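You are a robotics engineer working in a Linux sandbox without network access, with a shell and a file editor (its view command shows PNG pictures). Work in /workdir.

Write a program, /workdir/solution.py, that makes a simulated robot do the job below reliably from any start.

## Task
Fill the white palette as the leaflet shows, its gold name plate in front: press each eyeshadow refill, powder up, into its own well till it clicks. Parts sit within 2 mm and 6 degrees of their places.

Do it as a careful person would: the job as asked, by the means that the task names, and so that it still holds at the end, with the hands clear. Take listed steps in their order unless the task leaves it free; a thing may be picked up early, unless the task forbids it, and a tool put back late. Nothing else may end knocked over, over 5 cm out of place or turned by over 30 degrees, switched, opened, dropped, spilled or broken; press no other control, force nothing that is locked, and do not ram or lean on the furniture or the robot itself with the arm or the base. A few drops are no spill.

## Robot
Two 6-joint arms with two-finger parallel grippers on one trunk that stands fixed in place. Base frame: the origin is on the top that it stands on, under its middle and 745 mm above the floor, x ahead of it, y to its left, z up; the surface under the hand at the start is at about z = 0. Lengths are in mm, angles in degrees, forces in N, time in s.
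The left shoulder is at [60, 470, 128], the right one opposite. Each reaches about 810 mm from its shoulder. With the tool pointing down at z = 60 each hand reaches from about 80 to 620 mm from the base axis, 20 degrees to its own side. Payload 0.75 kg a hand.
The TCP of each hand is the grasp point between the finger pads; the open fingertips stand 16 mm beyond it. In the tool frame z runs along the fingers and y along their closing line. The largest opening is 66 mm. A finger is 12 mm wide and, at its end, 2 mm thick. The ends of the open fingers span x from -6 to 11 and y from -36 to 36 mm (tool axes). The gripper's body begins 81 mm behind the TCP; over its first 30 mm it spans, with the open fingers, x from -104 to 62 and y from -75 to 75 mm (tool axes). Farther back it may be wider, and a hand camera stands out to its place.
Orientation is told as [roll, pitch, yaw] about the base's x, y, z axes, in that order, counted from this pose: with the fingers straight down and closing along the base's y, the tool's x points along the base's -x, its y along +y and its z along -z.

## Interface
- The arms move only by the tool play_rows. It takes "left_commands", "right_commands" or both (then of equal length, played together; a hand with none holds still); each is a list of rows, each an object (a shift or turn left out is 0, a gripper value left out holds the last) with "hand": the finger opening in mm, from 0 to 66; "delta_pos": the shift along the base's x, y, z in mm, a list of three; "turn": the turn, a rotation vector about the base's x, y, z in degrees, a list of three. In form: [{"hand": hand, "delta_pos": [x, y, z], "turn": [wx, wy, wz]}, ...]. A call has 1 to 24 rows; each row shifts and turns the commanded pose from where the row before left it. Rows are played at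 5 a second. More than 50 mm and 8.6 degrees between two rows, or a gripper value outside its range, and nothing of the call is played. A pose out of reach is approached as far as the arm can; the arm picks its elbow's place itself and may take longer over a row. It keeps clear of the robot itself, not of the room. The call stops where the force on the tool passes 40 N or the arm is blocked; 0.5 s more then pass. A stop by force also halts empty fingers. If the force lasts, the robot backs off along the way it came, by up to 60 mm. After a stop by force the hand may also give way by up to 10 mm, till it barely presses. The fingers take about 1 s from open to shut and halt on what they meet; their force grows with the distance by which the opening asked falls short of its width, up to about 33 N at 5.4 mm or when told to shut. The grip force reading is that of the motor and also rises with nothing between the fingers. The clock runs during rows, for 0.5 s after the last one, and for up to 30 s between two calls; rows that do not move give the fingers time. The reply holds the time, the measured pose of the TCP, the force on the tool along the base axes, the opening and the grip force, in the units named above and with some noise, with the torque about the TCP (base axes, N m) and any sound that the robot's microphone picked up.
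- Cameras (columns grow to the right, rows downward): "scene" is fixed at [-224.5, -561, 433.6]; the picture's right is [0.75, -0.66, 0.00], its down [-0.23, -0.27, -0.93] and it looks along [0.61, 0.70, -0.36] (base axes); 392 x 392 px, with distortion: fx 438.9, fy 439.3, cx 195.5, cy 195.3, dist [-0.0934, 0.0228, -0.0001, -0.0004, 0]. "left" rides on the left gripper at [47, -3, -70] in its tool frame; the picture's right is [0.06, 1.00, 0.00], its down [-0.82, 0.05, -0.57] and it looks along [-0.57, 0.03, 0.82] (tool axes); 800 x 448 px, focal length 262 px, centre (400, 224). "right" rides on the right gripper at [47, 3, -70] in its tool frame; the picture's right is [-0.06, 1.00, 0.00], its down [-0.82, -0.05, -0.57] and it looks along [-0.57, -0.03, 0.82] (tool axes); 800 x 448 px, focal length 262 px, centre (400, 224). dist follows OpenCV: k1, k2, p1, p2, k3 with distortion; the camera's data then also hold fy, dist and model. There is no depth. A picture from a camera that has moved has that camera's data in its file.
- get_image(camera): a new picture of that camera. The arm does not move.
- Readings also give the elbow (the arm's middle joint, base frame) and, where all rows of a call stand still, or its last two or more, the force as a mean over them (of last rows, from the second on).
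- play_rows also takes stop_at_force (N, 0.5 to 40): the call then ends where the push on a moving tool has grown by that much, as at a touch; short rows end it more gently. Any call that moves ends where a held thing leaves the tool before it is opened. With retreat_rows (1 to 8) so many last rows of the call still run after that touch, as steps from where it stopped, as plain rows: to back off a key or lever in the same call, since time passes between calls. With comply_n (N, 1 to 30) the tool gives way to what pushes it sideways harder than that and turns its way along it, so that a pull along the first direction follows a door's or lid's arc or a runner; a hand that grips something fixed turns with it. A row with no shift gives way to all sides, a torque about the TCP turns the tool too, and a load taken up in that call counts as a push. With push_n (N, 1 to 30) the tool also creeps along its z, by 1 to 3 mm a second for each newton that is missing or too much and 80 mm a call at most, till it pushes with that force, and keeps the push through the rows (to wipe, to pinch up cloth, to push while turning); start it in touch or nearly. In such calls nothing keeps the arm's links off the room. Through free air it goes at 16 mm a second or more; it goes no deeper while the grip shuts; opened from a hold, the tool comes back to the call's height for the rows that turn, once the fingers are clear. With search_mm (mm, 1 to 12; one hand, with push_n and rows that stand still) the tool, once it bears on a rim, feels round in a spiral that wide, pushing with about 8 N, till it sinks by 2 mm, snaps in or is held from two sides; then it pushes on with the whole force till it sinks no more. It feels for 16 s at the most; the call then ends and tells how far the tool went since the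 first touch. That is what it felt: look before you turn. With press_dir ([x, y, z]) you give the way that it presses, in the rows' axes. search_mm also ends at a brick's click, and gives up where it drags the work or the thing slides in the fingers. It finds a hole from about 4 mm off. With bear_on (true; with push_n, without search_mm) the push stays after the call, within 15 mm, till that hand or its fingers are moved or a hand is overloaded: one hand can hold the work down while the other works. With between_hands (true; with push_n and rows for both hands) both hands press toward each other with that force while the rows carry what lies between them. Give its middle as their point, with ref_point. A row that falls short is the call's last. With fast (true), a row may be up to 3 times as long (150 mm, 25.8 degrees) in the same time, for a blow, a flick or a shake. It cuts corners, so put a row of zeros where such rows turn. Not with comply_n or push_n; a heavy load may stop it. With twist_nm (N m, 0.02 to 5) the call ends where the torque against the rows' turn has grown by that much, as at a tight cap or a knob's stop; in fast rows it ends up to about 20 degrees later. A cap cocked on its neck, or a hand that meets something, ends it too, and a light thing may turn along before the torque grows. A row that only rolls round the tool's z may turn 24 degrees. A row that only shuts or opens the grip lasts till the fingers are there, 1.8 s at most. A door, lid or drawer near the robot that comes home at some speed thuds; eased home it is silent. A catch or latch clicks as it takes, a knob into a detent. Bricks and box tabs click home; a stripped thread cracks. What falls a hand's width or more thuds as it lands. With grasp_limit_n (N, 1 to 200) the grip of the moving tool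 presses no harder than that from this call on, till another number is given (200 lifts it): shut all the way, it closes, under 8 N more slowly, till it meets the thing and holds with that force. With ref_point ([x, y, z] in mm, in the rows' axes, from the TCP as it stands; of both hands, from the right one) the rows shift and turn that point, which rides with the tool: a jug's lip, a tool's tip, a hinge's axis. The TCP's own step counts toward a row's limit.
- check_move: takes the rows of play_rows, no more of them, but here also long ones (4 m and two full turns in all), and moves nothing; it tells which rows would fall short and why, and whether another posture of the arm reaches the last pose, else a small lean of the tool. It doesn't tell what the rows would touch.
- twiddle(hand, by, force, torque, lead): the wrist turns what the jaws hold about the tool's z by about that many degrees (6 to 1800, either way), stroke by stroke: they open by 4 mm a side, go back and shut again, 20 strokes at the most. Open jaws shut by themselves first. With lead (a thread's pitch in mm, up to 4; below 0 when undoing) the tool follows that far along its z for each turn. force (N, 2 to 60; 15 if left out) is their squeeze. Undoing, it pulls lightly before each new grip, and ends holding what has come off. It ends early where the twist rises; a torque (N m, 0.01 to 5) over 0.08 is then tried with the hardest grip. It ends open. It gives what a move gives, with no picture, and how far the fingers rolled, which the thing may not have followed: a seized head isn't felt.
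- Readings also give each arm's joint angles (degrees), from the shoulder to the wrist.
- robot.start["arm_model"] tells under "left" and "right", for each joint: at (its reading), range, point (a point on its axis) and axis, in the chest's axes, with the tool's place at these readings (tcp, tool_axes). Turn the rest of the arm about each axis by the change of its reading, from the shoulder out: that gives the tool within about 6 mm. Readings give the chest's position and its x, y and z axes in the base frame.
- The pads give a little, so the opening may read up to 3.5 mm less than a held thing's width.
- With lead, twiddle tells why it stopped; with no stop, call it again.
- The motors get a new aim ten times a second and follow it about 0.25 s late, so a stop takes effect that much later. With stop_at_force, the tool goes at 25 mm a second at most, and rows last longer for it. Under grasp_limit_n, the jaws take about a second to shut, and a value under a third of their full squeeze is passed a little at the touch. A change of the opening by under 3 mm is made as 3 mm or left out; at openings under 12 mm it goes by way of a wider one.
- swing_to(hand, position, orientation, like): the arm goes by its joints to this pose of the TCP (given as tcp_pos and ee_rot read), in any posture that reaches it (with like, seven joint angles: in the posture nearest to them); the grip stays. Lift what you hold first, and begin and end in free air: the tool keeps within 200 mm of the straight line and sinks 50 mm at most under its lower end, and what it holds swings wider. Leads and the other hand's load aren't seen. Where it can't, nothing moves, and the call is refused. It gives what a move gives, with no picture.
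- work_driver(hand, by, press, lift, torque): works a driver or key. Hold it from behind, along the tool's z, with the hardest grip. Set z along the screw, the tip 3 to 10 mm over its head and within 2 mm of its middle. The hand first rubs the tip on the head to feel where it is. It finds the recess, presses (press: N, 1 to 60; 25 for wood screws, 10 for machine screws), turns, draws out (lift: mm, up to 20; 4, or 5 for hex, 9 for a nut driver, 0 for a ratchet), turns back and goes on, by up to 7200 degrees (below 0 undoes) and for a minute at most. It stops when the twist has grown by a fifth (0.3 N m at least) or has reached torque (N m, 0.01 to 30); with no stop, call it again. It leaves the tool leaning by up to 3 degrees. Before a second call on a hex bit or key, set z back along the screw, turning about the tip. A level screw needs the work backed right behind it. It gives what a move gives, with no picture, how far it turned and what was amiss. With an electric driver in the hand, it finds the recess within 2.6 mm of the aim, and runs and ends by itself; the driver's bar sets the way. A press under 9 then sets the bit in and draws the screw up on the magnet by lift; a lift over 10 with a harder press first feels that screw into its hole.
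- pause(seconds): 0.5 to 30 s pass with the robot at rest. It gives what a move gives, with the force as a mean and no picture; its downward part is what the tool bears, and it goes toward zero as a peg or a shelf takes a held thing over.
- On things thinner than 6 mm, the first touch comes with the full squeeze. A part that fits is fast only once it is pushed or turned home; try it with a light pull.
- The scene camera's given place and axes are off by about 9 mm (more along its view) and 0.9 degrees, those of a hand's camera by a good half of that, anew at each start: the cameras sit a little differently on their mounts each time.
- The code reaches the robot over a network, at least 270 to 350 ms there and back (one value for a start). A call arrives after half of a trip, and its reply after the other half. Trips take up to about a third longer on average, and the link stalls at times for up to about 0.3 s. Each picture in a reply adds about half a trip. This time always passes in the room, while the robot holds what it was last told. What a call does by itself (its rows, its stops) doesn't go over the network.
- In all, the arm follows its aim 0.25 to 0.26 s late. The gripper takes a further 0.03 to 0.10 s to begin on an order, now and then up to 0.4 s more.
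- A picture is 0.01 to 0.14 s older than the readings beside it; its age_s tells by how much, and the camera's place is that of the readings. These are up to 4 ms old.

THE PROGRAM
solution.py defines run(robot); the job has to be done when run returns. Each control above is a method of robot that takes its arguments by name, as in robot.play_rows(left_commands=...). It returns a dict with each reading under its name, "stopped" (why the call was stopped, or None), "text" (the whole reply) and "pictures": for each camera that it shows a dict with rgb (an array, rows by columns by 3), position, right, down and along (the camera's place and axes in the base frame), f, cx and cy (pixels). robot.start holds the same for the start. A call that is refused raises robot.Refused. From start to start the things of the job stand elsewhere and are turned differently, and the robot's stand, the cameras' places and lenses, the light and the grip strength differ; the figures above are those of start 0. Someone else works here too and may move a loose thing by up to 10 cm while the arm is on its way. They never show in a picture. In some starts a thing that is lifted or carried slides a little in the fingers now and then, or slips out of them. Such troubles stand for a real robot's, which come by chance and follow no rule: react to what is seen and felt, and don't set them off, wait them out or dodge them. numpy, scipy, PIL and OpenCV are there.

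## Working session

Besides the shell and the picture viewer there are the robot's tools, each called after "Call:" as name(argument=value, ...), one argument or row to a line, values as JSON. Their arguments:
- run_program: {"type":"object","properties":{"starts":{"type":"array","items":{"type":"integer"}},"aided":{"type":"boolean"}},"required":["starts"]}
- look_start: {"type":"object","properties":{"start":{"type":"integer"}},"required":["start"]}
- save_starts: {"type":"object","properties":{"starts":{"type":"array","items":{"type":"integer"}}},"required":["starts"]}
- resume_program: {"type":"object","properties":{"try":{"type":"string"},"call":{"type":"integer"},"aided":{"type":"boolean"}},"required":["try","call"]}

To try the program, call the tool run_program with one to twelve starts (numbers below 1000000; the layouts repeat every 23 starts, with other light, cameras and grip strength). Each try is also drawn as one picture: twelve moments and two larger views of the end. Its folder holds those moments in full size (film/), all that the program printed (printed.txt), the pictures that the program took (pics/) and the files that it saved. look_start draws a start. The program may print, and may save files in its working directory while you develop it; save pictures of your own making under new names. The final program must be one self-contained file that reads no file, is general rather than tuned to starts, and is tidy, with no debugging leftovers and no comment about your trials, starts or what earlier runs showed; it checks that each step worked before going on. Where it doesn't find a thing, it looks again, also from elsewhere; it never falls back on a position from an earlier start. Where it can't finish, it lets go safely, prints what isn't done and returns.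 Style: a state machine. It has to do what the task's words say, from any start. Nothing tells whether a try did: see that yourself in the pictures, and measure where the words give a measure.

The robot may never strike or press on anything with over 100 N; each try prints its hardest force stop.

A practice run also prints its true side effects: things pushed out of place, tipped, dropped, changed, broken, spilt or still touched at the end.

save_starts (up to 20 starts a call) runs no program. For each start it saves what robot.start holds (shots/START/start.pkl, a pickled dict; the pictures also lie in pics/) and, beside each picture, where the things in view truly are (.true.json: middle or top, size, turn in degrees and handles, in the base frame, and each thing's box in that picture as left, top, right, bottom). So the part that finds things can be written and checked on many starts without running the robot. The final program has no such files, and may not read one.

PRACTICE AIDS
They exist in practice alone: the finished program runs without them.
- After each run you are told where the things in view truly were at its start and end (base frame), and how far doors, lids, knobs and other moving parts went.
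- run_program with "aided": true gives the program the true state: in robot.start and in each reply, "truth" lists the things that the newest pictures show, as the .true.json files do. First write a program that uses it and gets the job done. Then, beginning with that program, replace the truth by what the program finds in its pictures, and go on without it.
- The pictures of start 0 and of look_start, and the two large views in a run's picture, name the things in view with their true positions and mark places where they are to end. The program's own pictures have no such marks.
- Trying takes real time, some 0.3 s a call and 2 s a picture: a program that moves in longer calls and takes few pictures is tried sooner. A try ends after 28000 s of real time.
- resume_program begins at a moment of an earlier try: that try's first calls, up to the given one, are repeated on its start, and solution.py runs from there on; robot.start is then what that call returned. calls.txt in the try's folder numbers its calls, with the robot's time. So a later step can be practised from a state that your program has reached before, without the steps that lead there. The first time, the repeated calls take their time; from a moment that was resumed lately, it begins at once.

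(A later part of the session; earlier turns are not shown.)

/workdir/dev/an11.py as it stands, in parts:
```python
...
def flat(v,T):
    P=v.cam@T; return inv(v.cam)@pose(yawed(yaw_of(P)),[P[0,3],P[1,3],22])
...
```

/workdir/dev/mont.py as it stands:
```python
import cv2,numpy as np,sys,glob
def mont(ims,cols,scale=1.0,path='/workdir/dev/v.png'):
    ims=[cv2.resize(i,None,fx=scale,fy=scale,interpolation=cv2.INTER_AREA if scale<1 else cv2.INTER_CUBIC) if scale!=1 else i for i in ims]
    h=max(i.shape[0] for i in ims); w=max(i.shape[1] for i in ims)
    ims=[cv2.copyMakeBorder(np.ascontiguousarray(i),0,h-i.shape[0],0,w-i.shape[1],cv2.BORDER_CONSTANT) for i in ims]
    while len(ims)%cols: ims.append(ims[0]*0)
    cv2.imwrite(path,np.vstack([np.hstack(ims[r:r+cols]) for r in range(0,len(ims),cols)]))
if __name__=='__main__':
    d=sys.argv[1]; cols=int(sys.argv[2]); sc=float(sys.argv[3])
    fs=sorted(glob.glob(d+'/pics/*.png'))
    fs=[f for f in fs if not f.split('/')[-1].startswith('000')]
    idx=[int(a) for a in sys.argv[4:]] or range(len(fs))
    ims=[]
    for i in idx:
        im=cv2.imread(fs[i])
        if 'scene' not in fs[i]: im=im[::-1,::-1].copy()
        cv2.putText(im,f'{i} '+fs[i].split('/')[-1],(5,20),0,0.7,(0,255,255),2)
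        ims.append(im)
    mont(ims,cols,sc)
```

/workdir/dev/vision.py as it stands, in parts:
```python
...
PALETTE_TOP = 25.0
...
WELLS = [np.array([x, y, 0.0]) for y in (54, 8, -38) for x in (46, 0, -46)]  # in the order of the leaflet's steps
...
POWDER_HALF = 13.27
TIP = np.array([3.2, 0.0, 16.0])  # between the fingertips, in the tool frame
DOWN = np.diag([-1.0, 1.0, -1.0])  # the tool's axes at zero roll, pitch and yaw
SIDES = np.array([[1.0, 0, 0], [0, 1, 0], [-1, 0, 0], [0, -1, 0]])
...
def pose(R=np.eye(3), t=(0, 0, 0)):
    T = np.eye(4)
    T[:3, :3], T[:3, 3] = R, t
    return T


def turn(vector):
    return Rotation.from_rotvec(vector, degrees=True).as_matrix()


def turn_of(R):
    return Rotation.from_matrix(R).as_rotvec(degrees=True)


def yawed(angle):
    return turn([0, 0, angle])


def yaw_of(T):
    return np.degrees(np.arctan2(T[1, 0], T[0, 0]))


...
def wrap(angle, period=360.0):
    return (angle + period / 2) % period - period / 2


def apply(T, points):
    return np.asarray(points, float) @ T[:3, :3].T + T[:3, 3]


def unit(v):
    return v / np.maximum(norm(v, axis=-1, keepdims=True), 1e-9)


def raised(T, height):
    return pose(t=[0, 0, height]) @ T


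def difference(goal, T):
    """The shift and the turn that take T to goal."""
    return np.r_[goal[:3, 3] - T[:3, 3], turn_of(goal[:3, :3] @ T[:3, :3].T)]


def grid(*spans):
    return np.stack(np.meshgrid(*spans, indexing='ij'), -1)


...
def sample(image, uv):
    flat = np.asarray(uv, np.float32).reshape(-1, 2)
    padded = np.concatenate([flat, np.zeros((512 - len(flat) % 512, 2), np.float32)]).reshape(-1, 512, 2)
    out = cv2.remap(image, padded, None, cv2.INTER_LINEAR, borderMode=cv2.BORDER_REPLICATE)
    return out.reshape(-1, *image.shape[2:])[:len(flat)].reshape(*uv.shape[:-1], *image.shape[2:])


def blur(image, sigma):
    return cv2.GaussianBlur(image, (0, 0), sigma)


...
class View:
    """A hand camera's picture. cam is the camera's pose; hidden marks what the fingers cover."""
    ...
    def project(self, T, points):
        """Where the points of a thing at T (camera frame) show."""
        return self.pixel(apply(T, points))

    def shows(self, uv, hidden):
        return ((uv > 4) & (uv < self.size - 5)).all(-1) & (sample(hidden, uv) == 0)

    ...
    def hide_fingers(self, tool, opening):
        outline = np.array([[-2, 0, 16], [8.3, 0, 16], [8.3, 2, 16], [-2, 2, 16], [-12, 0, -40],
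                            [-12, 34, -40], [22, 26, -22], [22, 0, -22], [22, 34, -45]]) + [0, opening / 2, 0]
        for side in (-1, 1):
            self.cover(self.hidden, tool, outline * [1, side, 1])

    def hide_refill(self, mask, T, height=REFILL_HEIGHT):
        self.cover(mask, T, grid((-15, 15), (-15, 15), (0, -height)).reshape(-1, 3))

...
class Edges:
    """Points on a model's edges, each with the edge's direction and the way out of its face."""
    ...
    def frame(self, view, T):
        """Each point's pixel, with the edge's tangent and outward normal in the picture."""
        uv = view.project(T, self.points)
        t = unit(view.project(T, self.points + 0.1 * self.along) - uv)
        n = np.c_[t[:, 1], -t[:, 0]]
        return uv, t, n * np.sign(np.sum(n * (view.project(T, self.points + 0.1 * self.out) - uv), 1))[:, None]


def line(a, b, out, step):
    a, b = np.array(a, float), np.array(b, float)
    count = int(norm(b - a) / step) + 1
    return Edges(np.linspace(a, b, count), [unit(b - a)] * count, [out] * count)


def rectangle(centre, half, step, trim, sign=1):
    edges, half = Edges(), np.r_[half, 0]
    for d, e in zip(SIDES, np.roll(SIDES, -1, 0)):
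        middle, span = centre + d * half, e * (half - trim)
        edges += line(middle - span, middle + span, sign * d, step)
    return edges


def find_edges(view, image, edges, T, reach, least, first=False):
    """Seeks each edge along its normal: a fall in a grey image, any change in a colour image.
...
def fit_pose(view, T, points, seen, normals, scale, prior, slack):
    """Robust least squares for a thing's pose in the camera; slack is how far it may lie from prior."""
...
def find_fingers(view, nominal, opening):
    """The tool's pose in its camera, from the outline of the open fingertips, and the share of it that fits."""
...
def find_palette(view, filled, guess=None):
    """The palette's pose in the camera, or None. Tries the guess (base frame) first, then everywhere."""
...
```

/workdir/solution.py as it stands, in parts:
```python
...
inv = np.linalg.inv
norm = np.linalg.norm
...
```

```bash
cd /workdir/dev; cat > refill.py <<'E'


# ---------------------------------------------------------------- finding the refills

def refill_edges(T):
    """The powder's outline, and the body's outline as the camera sees it from where it is."""
    eye, body = inv(T)[:3, 3], Edges()
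    for d, e in zip(SIDES, np.roll(SIDES, -1, 0)):
        if eye @ d > 24:
            foot = 14.75 * d - [0, 0, 12.5]
            body += line(foot - 12.5 * e, foot + 12.5 * e, d, 1.2)
        if (eye @ d > 15) != (eye @ e > 15):
            corner = 14.8 * (d + e)
            body += line(corner - [0, 0, 3.5], corner - [0, 0, 11.5], e if eye @ d > 15 else d, 1.0)
    return rectangle(np.zeros(3), (POWDER_HALF, POWDER_HALF), 1.2, 1.5), body


def search_refill(view, guesses, radius):
    """Of the guesses (camera frame), each slid about in its own plane, the one where a plain square shows best."""
    scale = view.f / guesses[0][2, 3]
    gx, gy = (cv2.Sobel(blur(view.soft, 0.8), -1, *d) / 8 for d in ((1, 0), (0, 1)))
    tensor = blur(np.dstack([(gx * gx).sum(2), (gx * gy).sum(2), (gy * gy).sum(2)]), max(0.6, 0.4 * scale))
    span = np.arange(-radius, radius + 0.1, 0.75)
    shifts = grid(span, span, [0]).reshape(-1, 3)
    rim = rectangle(np.zeros(3), (13.7, 13.7), 4, 2)
    inner = rim.points * (1 - max(2.0, 3.5 / scale) / 13.7)
    found = []
    for T in guesses:
        n = rim.frame(view, T)[2]
        across = np.c_[n[:, 0] ** 2, 2 * n[:, 0] * n[:, 1], n[:, 1] ** 2]
        edge, plain = (abs((sample(tensor, view.project(T, P + shifts[:, None])) * across).sum(2)) ** 0.25
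                       for P in (rim.points, inner))
        sides = (edge - plain).reshape(len(shifts), 4, -1).mean(2)
        score = sides.mean(1) + sides.min(1)
        found.append((score.max(), T @ pose(t=shifts[score.argmax()])))
    return max(found, key=lambda f: f[0])


def fit_refill(view, T, slack, prior=None, whole=True):
    """Refines a refill's pose in the camera. Returns it and the share of the powder's outline that fits."""
    prior = T if prior is None else prior
    for reach in np.maximum(2, np.round(np.array([3, 2.5, 2, 1.6]) * view.f / T[2, 3]) / 2):
        powder, body = refill_edges(T)
        parts = [(powder, True)] + [(body, False)] * (whole and len(body) > 0)
        points = np.vstack([edges.points for edges, _ in parts])
        found = [find_edges(view, view.soft, edges, T, reach, 0.12, first) for edges, first in parts]
        seen, n, ok = (np.concatenate(a) for a in zip(*found))
        ok &= view.shows(seen, view.hidden)
        T, miss = fit_pose(view, T, points[ok], seen[ok], n[ok], max(0.8, reach / 2.5), prior, slack)
    good = np.zeros(len(points))
    good[ok] = miss < max(1.0, 0.5 * view.f / T[2, 3])
    return T, good[:len(powder)].mean()
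E
cat > arm.py <<'E'


# ---------------------------------------------------------------- the arms

class Trouble(Exception):
    """A step did not go as it should."""


class Kinematics:
    JOINTS = [0, 1, 3, 4, 5, 6]  # the third of the seven readings is fixed

    def __init__(self, start, side):
        model = {key: np.array(value) for key, value in start['arm_model'][side].items()}
        chest = pose(np.array(start['chest axes']).T, start['chest position'])
        self.at = model['at'][self.JOINTS]
        self.limits = model['range'][self.JOINTS]
        self.points = apply(chest, model['point'][self.JOINTS])
        self.axes = unit(model['axis'][self.JOINTS]) @ chest[:3, :3].T
        self.tool = chest @ pose(Rotation.from_matrix(model['tool_axes'].T).as_matrix(), model['tcp'])

    def forward(self, q):
        """The tool's pose and its Jacobian."""
        T, axes, points = np.eye(4), [], []
        for axis, point, R in zip(self.axes, self.points, turn(self.axes * (q - self.at)[:, None])):
            axes.append(T[:3, :3] @ axis)
            points.append(apply(T, point))
            T = T @ pose(R, point - R @ point)
        T = T @ self.tool
        return T, np.vstack([np.radians(np.cross(axes, T[:3, 3] - points)).T, np.transpose(axes)])

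    def inverse(self, goal, q):
        """The joint angles near q that reach the goal, or None."""
        q = np.array(q, float)
        for _ in range(25):
            T, J = self.forward(q)
            error = difference(goal, T)
            if abs(error).max() < 2e-3:
                return q
            step = np.linalg.solve(J.T @ J + 1e-4 * np.eye(6), J.T @ error)
            q += step * min(1, 20 / abs(step).max())
        return None


class Arm:
    """One arm with its camera. Poses in and out are true ones: the readings as corrected by what the camera saw.

    Friction lets each joint trail its aim by up to BAND, so every move aims that far beyond its goal.
    """
    BAND = np.array([0.17, 1.4, 0.32, 0.22, 0.3, 0.25])

    def __init__(self, robot, side):
        self.robot, self.side = robot, side
        self.sign = 1 if side == 'left' else -1
        self.model = Kinematics(robot.start, side)
        self.twist, self.shift = np.eye(3), np.zeros(3)
        self.heard = ''
        self.take(robot.start)
        self.aim = self.q
        self.nominal = inv(View(robot.start['pictures'][side]).read) @ self.read
        self.tool = self.nominal

    def take(self, reply):
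        read = {key[len(self.side) + 1:]: value for key, value in reply.items() if key.startswith(self.side)}
        self.read = pose(Rotation.from_euler('xyz', read['ee_rot'], degrees=True).as_matrix() @ DOWN, read['tcp_pos'])
        angles = np.array(read['joint angles'])[Kinematics.JOINTS]
        self.q = self.model.inverse(self.read, angles)
        if self.q is None:
            self.q = angles
        self.opening = read['opening']
        self.force = np.array(read['wrist_force'])
        self.listen(reply)

    def listen(self, reply):
        self.heard += ''.join(text for text in reply.get('text', '').splitlines() if text.startswith('heard'))

    def corrected(self, read):
        return pose(self.twist @ read[:3, :3], read[:3, 3] + self.shift)

    def as_read(self, T):
        return pose(self.twist.T @ T[:3, :3], T[:3, 3] - self.shift)

    @property
    def now(self):
        return self.corrected(self.read)

    def look(self):
        reply = self.robot.get_image(camera=self.side)
        self.listen(reply)
        view = View(reply['pictures'][self.side])
        view.hide_fingers(self.tool, self.opening)
        return self.place(view)

    def place(self, view):
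        view.hand = self.corrected(view.read @ self.nominal)
        view.cam = view.hand @ inv(self.tool)
        return view

    def level(self, view, palette):
        """Corrects tilt and height by the palette (camera frame), which lies flat. Returns its pose."""
        self.twist = turn(np.degrees(np.cross((view.cam @ palette)[:3, 2], [0, 0, 1]))) @ self.twist
        self.shift[2] += PALETTE_TOP - (self.place(view).cam @ palette)[2, 3]
        return self.place(view).cam @ palette

    def solve(self, goal, q):
        """The joint angles for a pose that is well within reach, or None."""
        q = self.model.inverse(self.as_read(goal), q)
        if q is None or q[2] < 16 or (q < self.model.limits[:, 0] + 3).any() or (q > self.model.limits[:, 1] - 3).any():
            return None
        return q

    def play(self, aims, way, opening=None, wait=0, free=True, **options):
        """Plays one row for each aim. After a free move, where the joints came to rest tells what they aim at."""
        poses = [self.model.forward(aim)[0] for aim in (self.aim, *aims)]
        steps = [difference(b, a) for a, b in zip(poses, poses[1:])]
        rows = [{'delta_pos': step[:3].tolist(), 'turn': step[3:].tolist()} for step in steps] + [{}] * wait
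        if opening is not None:
            rows[0] = {**rows[0], 'hand': float(opening)}
        before = self.q
        reply = self.robot.play_rows(**{self.side + '_commands': rows}, **options)
        self.take(reply)
        self.aim = aims[-1] if len(aims) else self.aim
        if 'now the measured one' in reply['text']:
            self.aim = self.q
        elif free:
            slid = (self.q - before) * way > 0.15
            self.aim = np.where(slid, self.q + way * self.BAND, np.clip(self.aim, self.q - self.BAND, self.q + self.BAND))
        self.stopped = reply['stopped']
        if self.stopped:
            raise Trouble(f'the {self.side} arm {self.stopped}')

    def path(self, goals, step):
        """The joint angles along straight lines through the goals."""
        T, path = self.now, [self.q]
        for goal in goals:
            d = difference(goal, T)
            count = int(np.ceil(max(norm(d[:3]) / step, norm(d[3:]) / min(6, step / 2), 1e-6)))
            for part in np.arange(1, count + 1) / count:
                q = self.solve(pose(turn(d[3:] * part) @ T[:3, :3], T[:3, 3] + d[:3] * part), path[-1])
                if q is None:
                    raise Trouble(f'the {self.side} arm cannot reach {goal[:3, 3].round()}')
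                path.append(q)
            T = goal
        return np.array(path)

    def move(self, *goals, step=22.0, opening=None, down=False):
        """Moves through the goals. With down, the hand is meant to bear on something and the shoulder keeps leaning."""
        path = self.path(goals, step)
        ways = np.clip(np.diff(path, axis=0) / 0.15, -1, 1)
        if down:
            ways[:, 1] = 1
        aims = np.r_[path[:1] + ways[:1] * self.BAND, path[1:] + ways * self.BAND]
        for k in range(0, len(aims), 24):
            self.play(aims[k:k + 24], ways[min(k + 22, len(ways) - 1)], opening, free=not down)

    def trim(self, goal):
        """A small correction with as few joints as will do, and never the shoulder, which sticks the most."""
        weights = np.array([1, 1, 0.7, 0.5, 0.5, 1])
        error = difference(self.as_read(goal), self.read) * weights
        J = self.model.forward(self.q)[1] * weights[:, None]
        price = np.array([0.1, 0, 0.15, 0.07, 0.07, 0.04])
        steps = []
        for use in itertools.product((0, 1), (0,), (0, 1), (0, 1), (0, 1), (0, 1)):
            steps.append(np.linalg.lstsq(J * use, error, rcond=1e-6)[0] * use)
        step = min(steps, key=lambda s: np.sum((J @ s - error) ** 2) + price @ (s != 0))
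        self.play([self.q + step + np.sign(step) * self.BAND], np.sign(step))

    def settle(self, goal, across, height, yaw, tries=8):
        """Corrects until the tool is that near to the goal. Returns whether it got there."""
        for k in range(tries + 1):
            error = abs(difference(goal, self.now))
            if norm(error[:2]) < across and error[2] < height and error[5] < yaw:
                return True
            if k < tries and error[:3].max() > 4:
                self.move(goal, step=4)
            elif k < tries:
                self.trim(goal)
        return False

    def grip(self, opening):
        self.play([], np.zeros(6), opening, wait=3, free=False)


def hand_at(point, yaw, lean=0.0):
    """The tool's pose with its fingertips at the point, leaning toward its camera's side."""
    R = yawed(yaw) @ turn([0, -lean, 0]) @ DOWN
    return pose(R, np.asarray(point, float) - R @ TIP)
E
cat > exp4.py <<'E'

import pickle
np.set_printoptions(precision=2,suppress=True,linewidth=200)
def run(robot):
    views=[]
    try: job(robot,views)
    finally: pickle.dump(views,open('log.pkl','wb'))
def job(robot,views):
    s=robot.start; tr={t['name'].split()[0]:t for t in s['truth']}
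    y0=tr['grey']['centre'][1]
    side,other,sg=('right','left',-1) if y0<=10 else ('left','right',1)
    L=Arm(robot,other); A=Arm(robot,side)
    L.move(hand_at([280,-sg*350,200],0))
    A.tool,qual=find_fingers(View(s['pictures'][side]),A.nominal,66); print(side,'fingers',qual)
    TP=pose(yawed(tr['white']['yaw']),[*tr['white']['centre'][:2],25]); filled=[]
    def truth(name):
        return [t for t in robot.get_image(camera='scene')['truth'] if t['name'].startswith(name)][0]
    def see(tag,P=None,held=None):
        v=A.look()
        if P is not None:
            keep=v.hidden.copy()
            if held is not None: v.hide_refill(v.hidden,A.tool@held)
            T=find_palette(v,filled,P); assert T is not None,'palette lost'
            v.hidden=keep; P=A.level(v,T)
            print(tag,'pal',P[:3,3],round(yaw_of(P),2),turn_of(A.twist),A.shift)
        views.append((tag,v.image.astype(np.uint8),v.read,v.cam,A.tool,A.opening,None,P,held))
        return v,P
    A.move(hand_at([TP[0,3]-60,y0+sg*60,130],0)); v,P=see('survey',TP)
    A.shift[:2]+=TP[:2,3]-P[:2,3]; P=TP
    plan={'right':(('gold',0),('purple',3),('brown',6),('cream',1)),'left':(('pink',2),('teal',5),('black',8),('red',1),('orange',4))}[side]
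    for i,(name,k) in enumerate(plan):
        print('=====',name,k)
        t=truth(name); c=np.array(t['centre'],float); c[2]=22
        A.move(raised(A.now,30),hand_at(c+[0,0,60],wrap(t['yaw'],90)),opening=44)
        t=truth(name); c[:2]=t['centre'][:2]; R=pose(yawed(wrap(t['yaw'],90)),c)
        def loc(tag,R,radius):
            v,_=see(tag+' '+name)
            sc,T=search_refill(v,[inv(v.cam)@R@pose(yawed(a)) for a in (-6,-3,0,3,6)],radius); T,q=fit_refill(v,T,[5,5,.3,.2,.2,5]); R=v.cam@T
            print(tag,R[:3,3],round(yaw_of(R),2),round(sc,2),q); return v,R
        A.move(hand_at(c+[0,0,25],yaw_of(R))); v,R=loc('hover',R,10)
        G=hand_at(R[:3,3]-[0,0,5],yaw_of(R))
        A.move(raised(G,12),step=6); print('  e',difference(raised(G,12),A.now))
        A.move(G,step=5); print('  e',difference(G,A.now)); print(A.settle(G,1.0,1.0,0.7),difference(G,A.now))
        A.grip(0); print(A.opening,difference(G,A.now))
        v,R=loc('grip',R,5); held=inv(A.now)@R; print('held',held[:3,3],turn_of(held[:3,:3]@DOWN))
        b=wrap(yaw_of(P),90); sy=1 if i%2 else -1
        def goal(off,depth,tilt):
            # lowest corner (near, side sy) at off from the well's corner
            W=pose(yawed(wrap(yaw_of(P),90)),apply(P,WELLS[k]))
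            corner=np.array([-15,15*sy,-13.]); Rr=turn([-sy*tilt,-tilt,0])
            at=np.array([-15.4+off,sy*(15.4-off),-depth])
            return W@pose(Rr,at-Rr@corner)@inv(held)
        def state(tag):
            nonlocal P
            v,P=see(tag+' '+name,P,held)
            T,q=fit_refill(v,A.tool@held,[1,.5,.5,.5,1,1],whole=tag in('over','near'))
            W=pose(yawed(wrap(yaw_of(P),90)),apply(P,WELLS[k])); X=inv(W)@A.now@held
            print('   ',tag,'corner',apply(X,[-15,15*sy,-13])-[-15.4,15.4*sy,0],'centre',apply(X,[0,0,-13]),'rot',turn_of(X[:3,:3]),'slid',difference(inv(A.tool)@T,held),q,A.force,A.heard); A.heard=''
        A.move(raised(A.now,40),goal(2,-30,4)); state('over')
        A.move(goal(2,-14,4),goal(2,-4,4),step=5); state('near')
        print(A.settle(goal(2,-3,4),0.8,1.5,0.4),difference(goal(2,-3,4),A.now))
        A.move(goal(2,4,4),step=2.5,down=True); state('dipped')
        A.move(goal(-1.5,8,4),step=2,down=True); state('slid')
        A.move(goal(0.4,10,0),step=2,down=True); state('level')
        A.aim=A.model.inverse(raised(A.model.forward(A.aim)[0],0),A.aim)
        a=[A.model.inverse(raised(A.model.forward(A.aim)[0],-d),A.aim) for d in (5,10,15,20)]
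        A.play(a,np.zeros(6),free=False); state('press')
        A.play([A.q],np.zeros(6),free=False,wait=1); A.grip(44)
        A.move(raised(A.now,35),step=8); filled.append(k); v,P=see('after '+name,P); print('   ',A.heard,truth(name),truth('white')['centre'])
    A.move(raised(A.now,40),hand_at([260,sg*200,150],0))
E
cat vision.py refill.py arm.py exp4.py > ../solution.py
```

```text
(no output)
```

Call:
run_program(
  starts=[2,16],
  aided=true,
)

```text
start 2: the program crashed; ended at 71 s after 52 calls; force stops 1, the hardest at 48 N; side effects: shade purple is still touched; picture: runs/013_start2/film.png
truly, at the start (base frame, mm): white refill palette middle [297.0, -90.0, 17.0], turned -90.0 degrees; cream eyeshadow refill middle [365.0, -315.0, 16.0], turned -90.0 degrees; pink eyeshadow refill middle [228.0, 68.0, 16.0], turned 82.0 degrees; gold eyeshadow refill middle [245.0, -245.0, 16.0], turned -90.0 degrees; orange eyeshadow refill middle [365.0, 135.0, 16.0], turned -90.0 degrees; red eyeshadow refill middle [365.0, 65.0, 16.0], turned -90.0 degrees; purple eyeshadow refill middle [245.0, -315.0, 16.0], turned -90.0 degrees; teal eyeshadow refill middle [245.0, 135.0, 16.0], turned -90.0 degrees; brown eyeshadow refill middle [365.0, -245.0, 16.0], turned -90.0 degrees; black eyeshadow refill middle [305.0, 100.0, 16.0], turned -90.0 degrees; grey work board middle [325.0, -90.0, 5.0], turned -90.0 degrees; palette leaflet middle [592.0, -90.0, 133.0], turned -90.0 degrees
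truly, at the end (base frame, mm): white refill palette middle [297.0, -89.0, 17.0], turned -90.0 degrees; cream eyeshadow refill middle [365.0, -315.0, 15.0], turned -90.0 degrees; pink eyeshadow refill middle [228.0, 68.0, 15.0], turned 82.0 degrees; gold eyeshadow refill middle [352.0, -135.0, 28.0], turned -89.0 degrees; orange eyeshadow refill middle [365.0, 135.0, 15.0], turned -90.0 degrees; red eyeshadow refill middle [365.0, 65.0, 15.0], turned -90.0 degrees; purple eyeshadow refill middle [306.0, -135.0, 25.0], turned -89.0 degrees; teal eyeshadow refill middle [245.0, 135.0, 15.0], turned -90.0 degrees; brown eyeshadow refill middle [365.0, -245.0, 15.0], turned -90.0 degrees; black eyeshadow refill middle [305.0, 100.0, 15.0], turned -90.0 degrees; grey work board middle [325.0, -90.0, 5.0], turned -90.0 degrees; palette leaflet middle [592.0, -90.0, 133.0], turned -90.0 degrees; brown work board middle [250.0, -90.0, -345.0], turned -90.0 degrees; green stem holder middle [150.0, -90.0, -318.0], turned -90.0 degrees
ow refill', 'centre': [352.0, -135.0, 28.0], 'size': [30.0, 30.0, 13.0], 'yaw': -89.0, 'tilt': 13, 'foot_top_z': [19.0, 38.0]} [297.0, -90.0, 17.0]
===== purple 3
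hover [ 250.13 -317.39   21.48] 1.32 0.61 0.9625
  e [ 0.3   0.66  0.64 -0.16  0.13 -0.14]
  e [-0.3   0.26  0.04 -0.15  0.16  0.35]
True [-0.3   0.26  0.04 -0.15  0.16  0.35]
29.0 [ 0.5   0.36  1.04 -0.15  0.16  0.35]
grip [ 250.73 -317.3    21.05] 0.31 0.77 0.65
held [ 2.13  0.39 10.4 ] [ 0.01 -0.2   0.65]
over purple pal [298.97 -91.45  25.  ] -88.52 [-2.98  0.33  0.01] [  7.93 -10.88  -0.25]
    over corner [ 3.33 -7.37 22.65] centre [ 2.74 -6.96 25.13] rot [-5.14 -4.32 -0.37] slid [ 0.33 -0.14  0.27 -0.13 -3.67 -0.26] 0.875 [ -6.  -10.   -1.5] 
near purple pal [299.08 -91.74  25.  ] -88.64 [-2.96  0.37  0.01] [  7.93 -10.88  -0.15]
    near corner [3.84 1.18 5.66] centre [3.47 1.75 7.69] rot [-3.6  -4.16  0.39] slid [ 0.37 -0.19  0.59 -0.4  -1.89 -0.51] 0.925 [2.1 3.2 4.7] 
True [ 0.3   0.24  0.79  0.12 -0.12  0.04]
dipped purple pal [299.24 -91.78  25.  ] -88.65 [-3.01  0.37  0.01] [  7.93 -10.88   0.16]
    dipped corner [ 1.72 -1.64 -2.19] centre [ 1.27 -1.14 -0.09] rot [-4.06 -3.97  0.09] slid [ 0.4  -0.29  0.55 -0.19 -1.51 -0.79] 0.95 [ 1.8  2.8 10.5] 
slid purple pal [299.56 -90.95  25.  ] -88.6 [-3.    0.33  0.01] [  7.93 -10.88   0.2 ]
    slid corner [ 0.62 -0.13 -5.81] centre [ 0.15  0.36 -3.65] rot [-4.05 -4.21  0.04] slid [ 0.32 -0.29  0.59 -0.05 -1.3  -0.81] 0.9625 [ 2.6 -0.7  6.5] 
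level purple pal [300.88 -91.31  25.  ] -88.91 [-3.02  0.87  0.02] [  7.93 -10.88  -0.56]
    level corner [ 1.01 -0.03 -7.21] centre [ 0.65  0.42 -7.33] rot [0.09 0.38 0.18] slid [ 0.58 -0.31  0.29 -0.38 -1.82 -0.8 ] 0.9 [ 1.8  3.  13.6] heard: snap
Traceback (most recent call last):
  File "solution.py", line 541, in run
    try: job(robot,views)
         ~~~^^^^^^^^^^^^^
  File "solution.py", line 602, in job
    A.play(a,np.zeros(6),free=False); state('press')
    ~~~~~~^^^^^^^^^^^^^^^^^^^^^^^^^^
  File "solution.py", line 478, in play
    raise Trouble(f'the {self.side} arm {self.stopped}')
<run_path>.Trouble: the right arm stopped in row 4 (right hand): the force on the tool passed its limit at 48 N (the readings are from after the stop); the commanded pose is now the measured one

start 16: the program crashed; ended at 38 s after 25 calls; force stops 1, the hardest at 45 N; side effects: shade pink is still touched; picture: runs/013_start16/film.png
truly, at the start (base frame, mm): white refill palette middle [297.0, 110.0, 17.0], turned -90.0 degrees; cream eyeshadow refill middle [365.0, -115.0, 16.0], turned -90.0 degrees; pink eyeshadow refill middle [245.0, 265.0, 16.0], turned -90.0 degrees; gold eyeshadow refill middle [264.0, -38.0, 16.0], turned 11.0 degrees; orange eyeshadow refill middle [382.0, 319.0, 16.0], turned -91.0 degrees; red eyeshadow refill middle [367.0, 250.0, 16.0], turned -131.0 degrees; purple eyeshadow refill middle [245.0, -115.0, 16.0], turned -90.0 degrees; teal eyeshadow refill middle [245.0, 335.0, 16.0], turned -90.0 degrees; brown eyeshadow refill middle [365.0, -45.0, 16.0], turned -90.0 degrees; black eyeshadow refill middle [305.0, 300.0, 16.0], turned -90.0 degrees; grey work board middle [325.0, 110.0, 5.0], turned -90.0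 degrees; palette leaflet middle [592.0, 110.0, 133.0], turned -90.0 degrees
truly, at the end (base frame, mm): white refill palette middle [297.0, 109.0, 17.0], turned -90.0 degrees; cream eyeshadow refill middle [365.0, -115.0, 15.0], turned -90.0 degrees; pink eyeshadow refill middle [353.0, 156.0, 28.0], turned -90.0 degrees; gold eyeshadow refill middle [264.0, -38.0, 15.0], turned 11.0 degrees; orange eyeshadow refill middle [382.0, 319.0, 15.0], turned -91.0 degrees; red eyeshadow refill middle [367.0, 250.0, 15.0], turned -131.0 degrees; purple eyeshadow refill middle [245.0, -115.0, 15.0], turned -90.0 degrees; teal eyeshadow refill middle [245.0, 335.0, 15.0], turned -90.0 degrees; brown eyeshadow refill middle [365.0, -45.0, 15.0], turned -90.0 degrees; black eyeshadow refill middle [305.0, 300.0, 15.0], turned -90.0 degrees; grey work board middle [325.0, 110.0, 4.0], turned -90.0 degrees; palette leaflet middle [592.0, 110.0, 133.0], turned -90.0 degrees
left fingers 0.8275862068965517
survey pal [293.97 106.66  25.  ] -93.64 [-0.14  1.15  0.  ] [0.   0.   1.07]
===== pink 2
hover [248.76 268.68  21.78] -3.98 0.93 1.0
  e [-0.68 -1.48  0.41  0.2  -0.25 -0.18]
  e [ 1.02  0.62  0.41  0.12  0.06 -0.18]
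True [ 0.62 -0.78  0.61 -0.26  0.29  0.21]
28.9 [ 0.62 -0.78  0.41 -0.26  0.29  0.21]
grip [248.92 270.28  21.41] -5.01 1.19 0.8375
held [ 2.53  0.81 10.94] [0.32 0.5  0.81]
over pink pal [297.86 116.4   25.  ] -93.8 [-0.65  0.78 -0.01] [3.03 3.34 0.51]
    over corner [-3.08 -0.87 21.66] centre [-4.49 -0.46 23.77] rot [ 4.39 -3.63  3.51] slid [ 0.33  0.02  0.26  0.09 -0.12  0.6 ] 0.8375 [-7.6 11.6 -2.6] 
near pink pal [297.79 116.84  25.  ] -93.84 [-0.63  0.82 -0.01] [3.03 3.34 0.68]
    near corner [ 3.83 -0.39  6.27] centre [ 3.34 -0.84  8.29] rot [ 3.46 -4.27  0.05] slid [ 0.63  0.03 -0.45 -0.04 -0.13  0.19] 0.7875 [ 2.2 -2.5  4.9] 
True [-0.05 -0.05  0.27  0.25 -0.05  0.06]
dipped pink pal [297.48 116.93  25.  ] -93.89 [-0.62  0.78 -0.01] [3.03 3.34 1.16]
    dipped corner [ 2.76  2.41 -2.13] centre [ 2.29  1.94 -0.1 ] rot [ 3.87 -3.91  0.  ] slid [ 0.77  0.09 -0.5   0.16  0.82  0.27] 0.7875 [ 0.2 -2.1  9.7] 
slid pink pal [297.86 116.76  25.  ] -93.91 [-0.64  0.79 -0.01] [3.03 3.34 0.75]
    slid corner [ 2.57  1.96 -2.88] centre [ 1.95  1.63 -0.72] rot [ 3.98 -4.28  0.54] slid [ 0.74  0.1  -0.52 -0.03  0.64  0.39] 0.7875 [ 4.2 -2.1 16.8] 
level pink pal [313.52 115.79  25.  ] 86.09 [-0.46  0.97 -0.  ] [3.03 3.34 1.27]
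    level corner [94.89 92.63 -2.33] centre [94.33 92.39 -2.32] rot [-0.41 -0.46  0.6 ] slid [ 1.1   0.11 -0.84 -0.03 -2.98  0.53] 0.8 [ 2.5 -3.2 17.2] 
Traceback (most recent call last):
  File "solution.py", line 541, in run
    try: job(robot,views)
         ~~~^^^^^^^^^^^^^
  File "solution.py", line 602, in job
    A.play(a,np.zeros(6),free=False); state('press')
    ~~~~~~^^^^^^^^^^^^^^^^^^^^^^^^^^
  File "solution.py", line 478, in play
    raise Trouble(f'the {self.side} arm {self.stopped}')
<run_path>.Trouble: the left arm stopped in row 4 (left hand): the force on the tool passed its limit at 45 N (the readings are from after the stop); the commanded pose is now the measured one
```

```bash
cd /workdir; head -32 runs/013_start2/printed.txt | cut -c1-220; cd dev; cat > util.py <<'E'
import pickle
exec(open('/workdir/dev/vision.py').read()); exec(open('/workdir/dev/refill.py').read())
from mont import mont
np.set_printoptions(precision=2,suppress=True,linewidth=200)
def mkview(rec):
    tag,rgb,read,cam,tool,op=rec[:6]
    v=View({'rgb':rgb,'f':261.8,'cx':400,'cy':224,'right':read[:3,0],'down':read[:3,1],'along':read[:3,2],'position':read[:3,3]})
    v.cam=cam;v.tool=tool;v.opening=op;v.tag=tag;v.hide_fingers(tool,op);return v
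def crop(v,T,pts=(),half=62,z=4):
    c=v.project(T,[0,0,-4]).round().astype(int)
    im=cv2.getRectSubPix(np.ascontiguousarray(v.image.astype(np.uint8)[...,::-1]),(2*half+1,2*half+1),(float(c[0]),float(c[1])))
    im=cv2.resize(cv2.convertScaleAbs(im,alpha=1.3),None,fx=z,fy=z,interpolation=cv2.INTER_CUBIC)
    for P,col in pts:
        for p in P: cv2.circle(im,tuple(((p-c+half+0.5)*z).astype(int)),1,col,-1)
    im=im[::-1,::-1].copy(); cv2.putText(im,v.tag,(5,20),0,0.6,(0,255,255),2)
    return im
E
python3 - <<'E'
from util import *
ims=[]
for run in ('013_start2','013_start16'):
  for r in pickle.load(open(f'../runs/{run}/log.pkl','rb')):
    v=mkview(r)
    if v.tag.split()[0] in ('near','dipped','slid','level'):
        T=v.tool@pose(DOWN,[3,0,11])
        ims.append(crop(v,T,half=72,z=3))
mont(ims,4)
E
```

```text
right fingers 1.0
survey pal [289.07 -79.12  25.  ] -88.62 [-3.4   0.13  0.  ] [0.   0.   0.53]
===== gold 0
hover [ 249.99 -247.02   21.45] 0.82 0.48 0.875
  e [-0.55  1.3   0.12  0.2  -0.06  0.12]
  e [-0.25  0.6   0.22  0.2  -0.08 -0.08]
True [-0.25  0.6   0.22  0.2  -0.08 -0.08]
29.0 [0.85 1.3  1.92 0.19 0.03 0.02]
grip [ 249.67 -247.99   21.97] 0.08 0.85 0.6375
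held [2.66 0.35 8.55] [-0.23 -0.28  0.73]
over gold pal [301.34 -94.02  25.  ] -88.89 [-2.89  1.11  0.03] [  7.93 -10.88  -1.5 ]
    over corner [-6.02  3.88 20.89] centre [-6.23  3.18 22.63] rot [ 3.96 -2.71 -0.88] slid [ 0.84  0.06 -1.31  0.29 -3.86 -0.4 ] 0.7125 [-8.6 -9.3 -2.3] 
near gold pal [301.33 -94.    25.  ] -88.96 [-2.75  1.18  0.03] [  7.93 -10.88  -1.86]
    near corner [3.84 3.28 5.  ] centre [3.34 2.79 7.35] rot [ 4.65 -4.37  0.05] slid [ 0.68 -0.23 -0.87  0.32 -3.22 -0.73] 0.775 [0.8 1.5 4.8] 
True [ 0.05 -0.75 -0.15 -0.65  0.06 -0.14]
dipped gold pal [301.24 -94.1   25.  ] -89.0 [-2.77  1.19  0.03] [  7.93 -10.88  -1.5 ]
    dipped corner [ 3.25  1.15 -3.4 ] centre [ 2.69  0.77 -1.31] rot [ 3.95 -4.04  0.33] slid [ 0.5  -0.05 -0.72  0.18 -4.43 -0.69] 0.725 [1.4 1.1 7.2] 
slid gold pal [301.14 -94.03  25.  ] -88.99 [-2.78  1.18  0.03] [  7.93 -10.88  -1.63]
    slid corner [ 3.23  1.17 -4.27] centre [ 2.65  0.75 -1.82] rot [ 4.64 -4.75  0.31] slid [ 0.57 -0.17 -0.68  0.29 -4.97 -1.04] 0.7875 [ 8.4  9.  11.5] 
level gold pal [301.   -94.04  25.  ] -88.91 [-2.92  0.98  0.03] [  7.93 -10.88  -0.27]
    level corner [ 2.62  0.8  -1.64] centre [ 2.17  0.45 -1.26] rot [ 0.36 -1.1   0.17] slid [ 0.81  0.05 -1.28  0.22 -5.24 -0.65] 0.7125 [-7.6 -9.   8.2] 
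press gold pal [301.26 -93.49  25.  ] -88.87 [-2.95  0.98  0.03] [  7.93 -10.88  -0.  ]
    press corner [ 1.71  0.61 -5.92] centre [ 1.3   0.22 -5.58] rot [ 0.42 -0.9   0.03] slid [-0.37  0.   -0.9  -0.25 -0.74 -0.98] 0.45 [-7.5 -8.2 36. ] 
after gold pal [301.37 -93.71  25.  ] -88.63 [-2.97  0.99  0.03] [  7.93 -10.88  -1.25]
     {'name': 'gold eyeshadow refill', 'centre': [352.0, -135.0, 28.0], 'size': [30.0, 30.0, 13.0], 'yaw': -89.0, 'tilt': 13, 'foot_top_z': [19.0, 38.0]} [297.0, -90.0, 17.0]
===== purple 3
hover [ 250.13 -317.39   21.48] 1.32 0.61 0.9625
  e [ 0.3   0.66  0.64 -0.16  0.13 -0.14]
  e [-0.3   0.26  0.04 -0.15  0.16  0.35]
True [-0.3   0.26  0.04 -0.15  0.16  0.35]
29.0 [ 0.5   0.36  1.04 -0.15  0.16  0.35]
grip [ 250.73 -317.3    21.05] 0.31 0.77 0.65
```

View /workdir/dev/v.png

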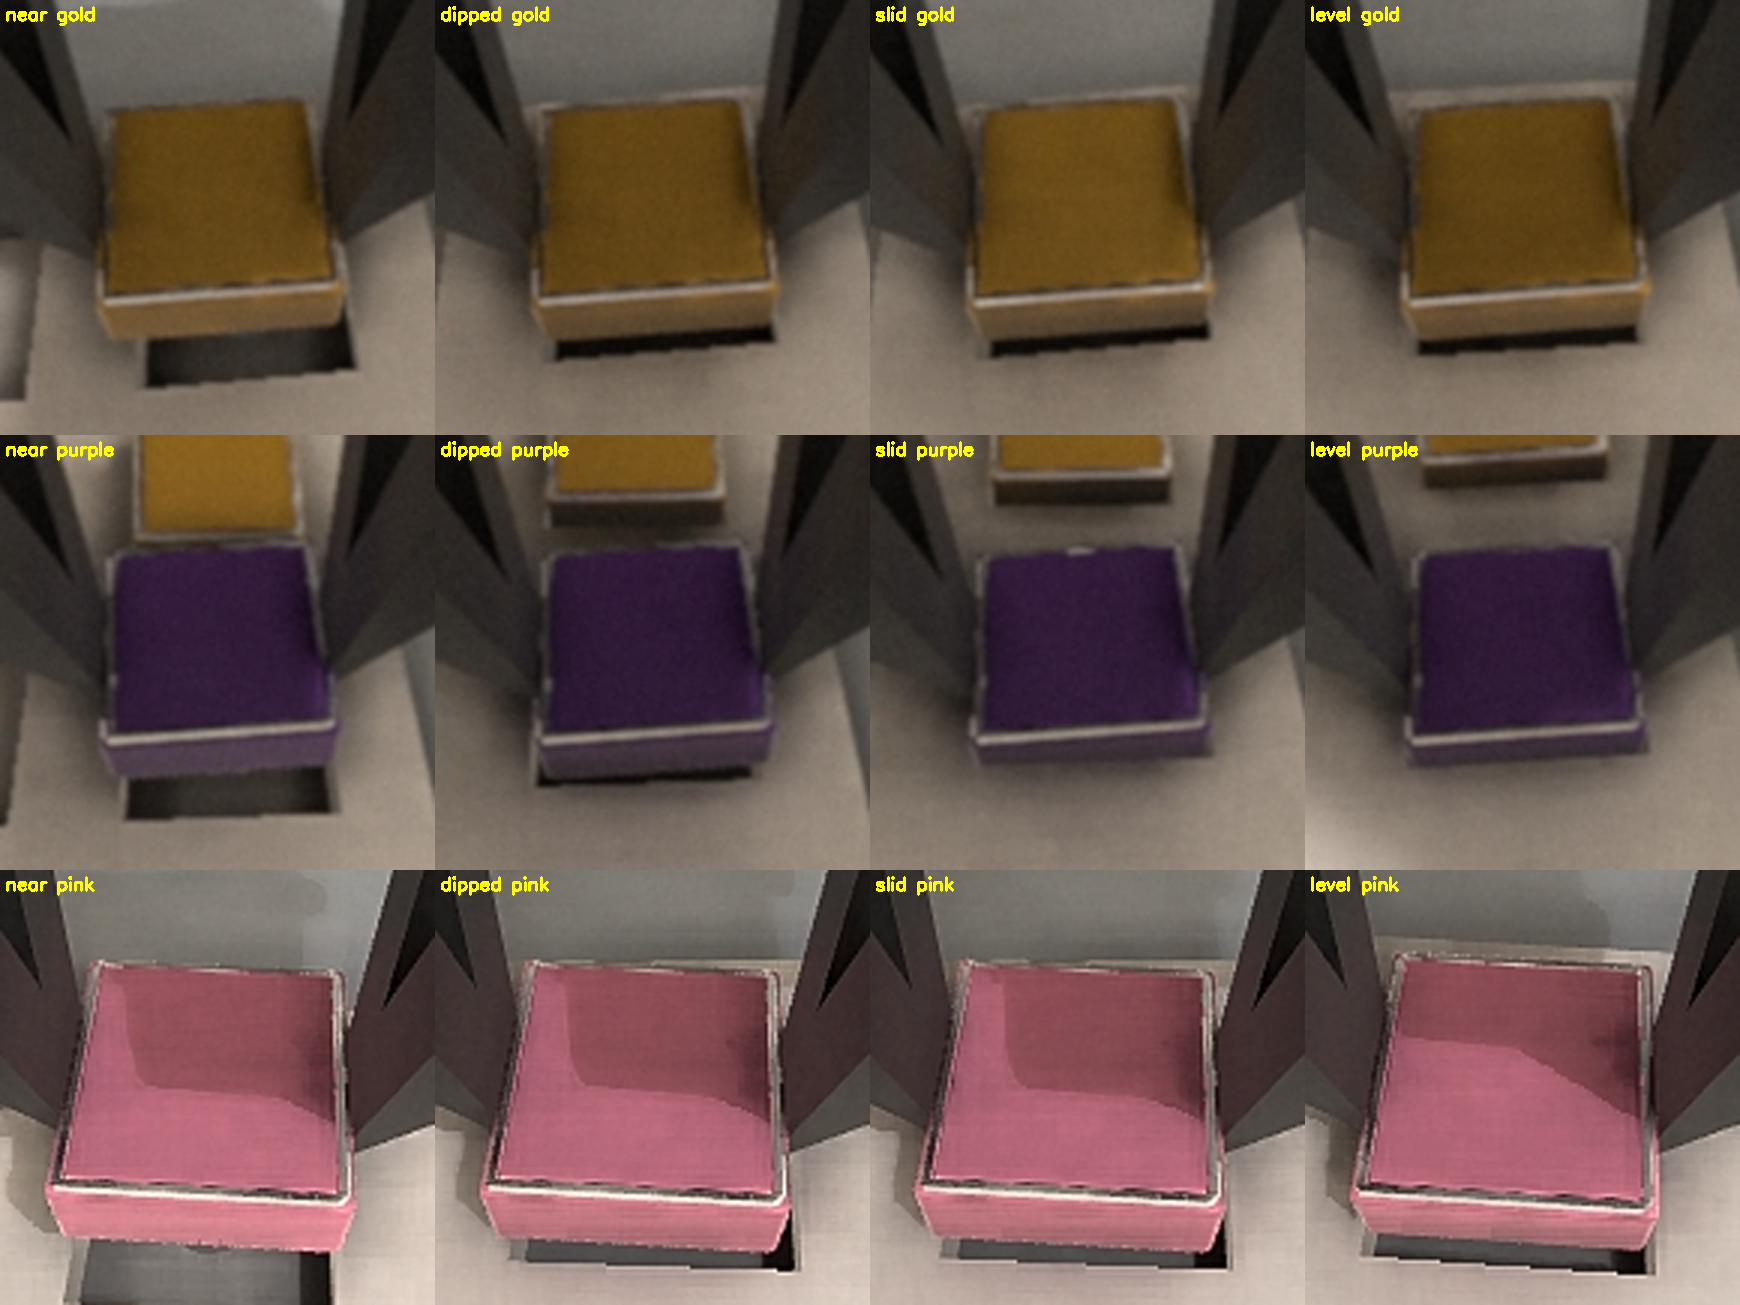

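```bash
cd /workdir/dev; python3 - <<'E'
s=open('exp4.py').read()
a=s.index("        A.move(raised(A.now,40),goal(2,-30,4))"); b=s.index("        A.play([A.q]")
s=s[:a]+'''        def rd(tag):
            W=pose(yawed(wrap(yaw_of(P),90)),apply(P,WELLS[k])); X=inv(W)@A.now@held
            c=apply(X,[-15,15*sy,-13])-[-15.4,15.4*sy,0]; c[1]*=-sy
            print('   ',tag,'corner',c,'centre',apply(X,[0,0,-13]),'rot',turn_of(X[:3,:3]),A.force,A.heard); A.heard=''
            return apply(X,[0,0,-13])
        A.move(raised(A.now,40),goal(2,-30,6)); state('over')
        A.move(goal(2,-14,6),goal(2,-4,6),step=5); state('near')
        for att in range(3):
            print(A.settle(goal(1.8,-2.5,6),0.7,1.2,0.4)); rd('settled')
            A.move(goal(1.8,2,6),step=2); rd('dipped')
            A.move(goal(-0.8,2.5,6),step=2); rd('slid')
            A.move(goal(-1.5,6,5),step=2); c=rd('sunk')
            state('sunk')
            if c[2]<-1.8: break
            print('RETRY'); A.move(goal(1.8,-5,6),step=3); state('again')
        A.move(goal(0.4,8,0),step=2,down=True); rd('level')
        A.move(goal(0.4,11,0),step=2,down=True); rd('press')
'''+s[b:]
s=s.replace("assert T is not None,'palette lost'\n            v.hidden=keep; P=A.level(v,T)","\n            v.hidden=keep\n            if T is None or abs(wrap(yaw_of(v.cam@T)-yaw_of(P)))>20: print('PALETTE LOST')\n            else: P=A.level(v,T)")
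s=s.replace("print('   ',tag,'corner',apply(X,[-15,15*sy,-13])-[-15.4,15.4*sy,0],'centre',apply(X,[0,0,-13]),'rot',turn_of(X[:3,:3]),'slid'","print('   V',tag,'centre',apply(X,[0,0,-13]),'rot',turn_of(X[:3,:3]),'slid'")
s=s.replace(",q,A.force,A.heard); A.heard=''",",q)")
open('exp4.py','w').write(s)
E
cat vision.py refill.py arm.py exp4.py > ../solution.py
```

```text
(no output)
```

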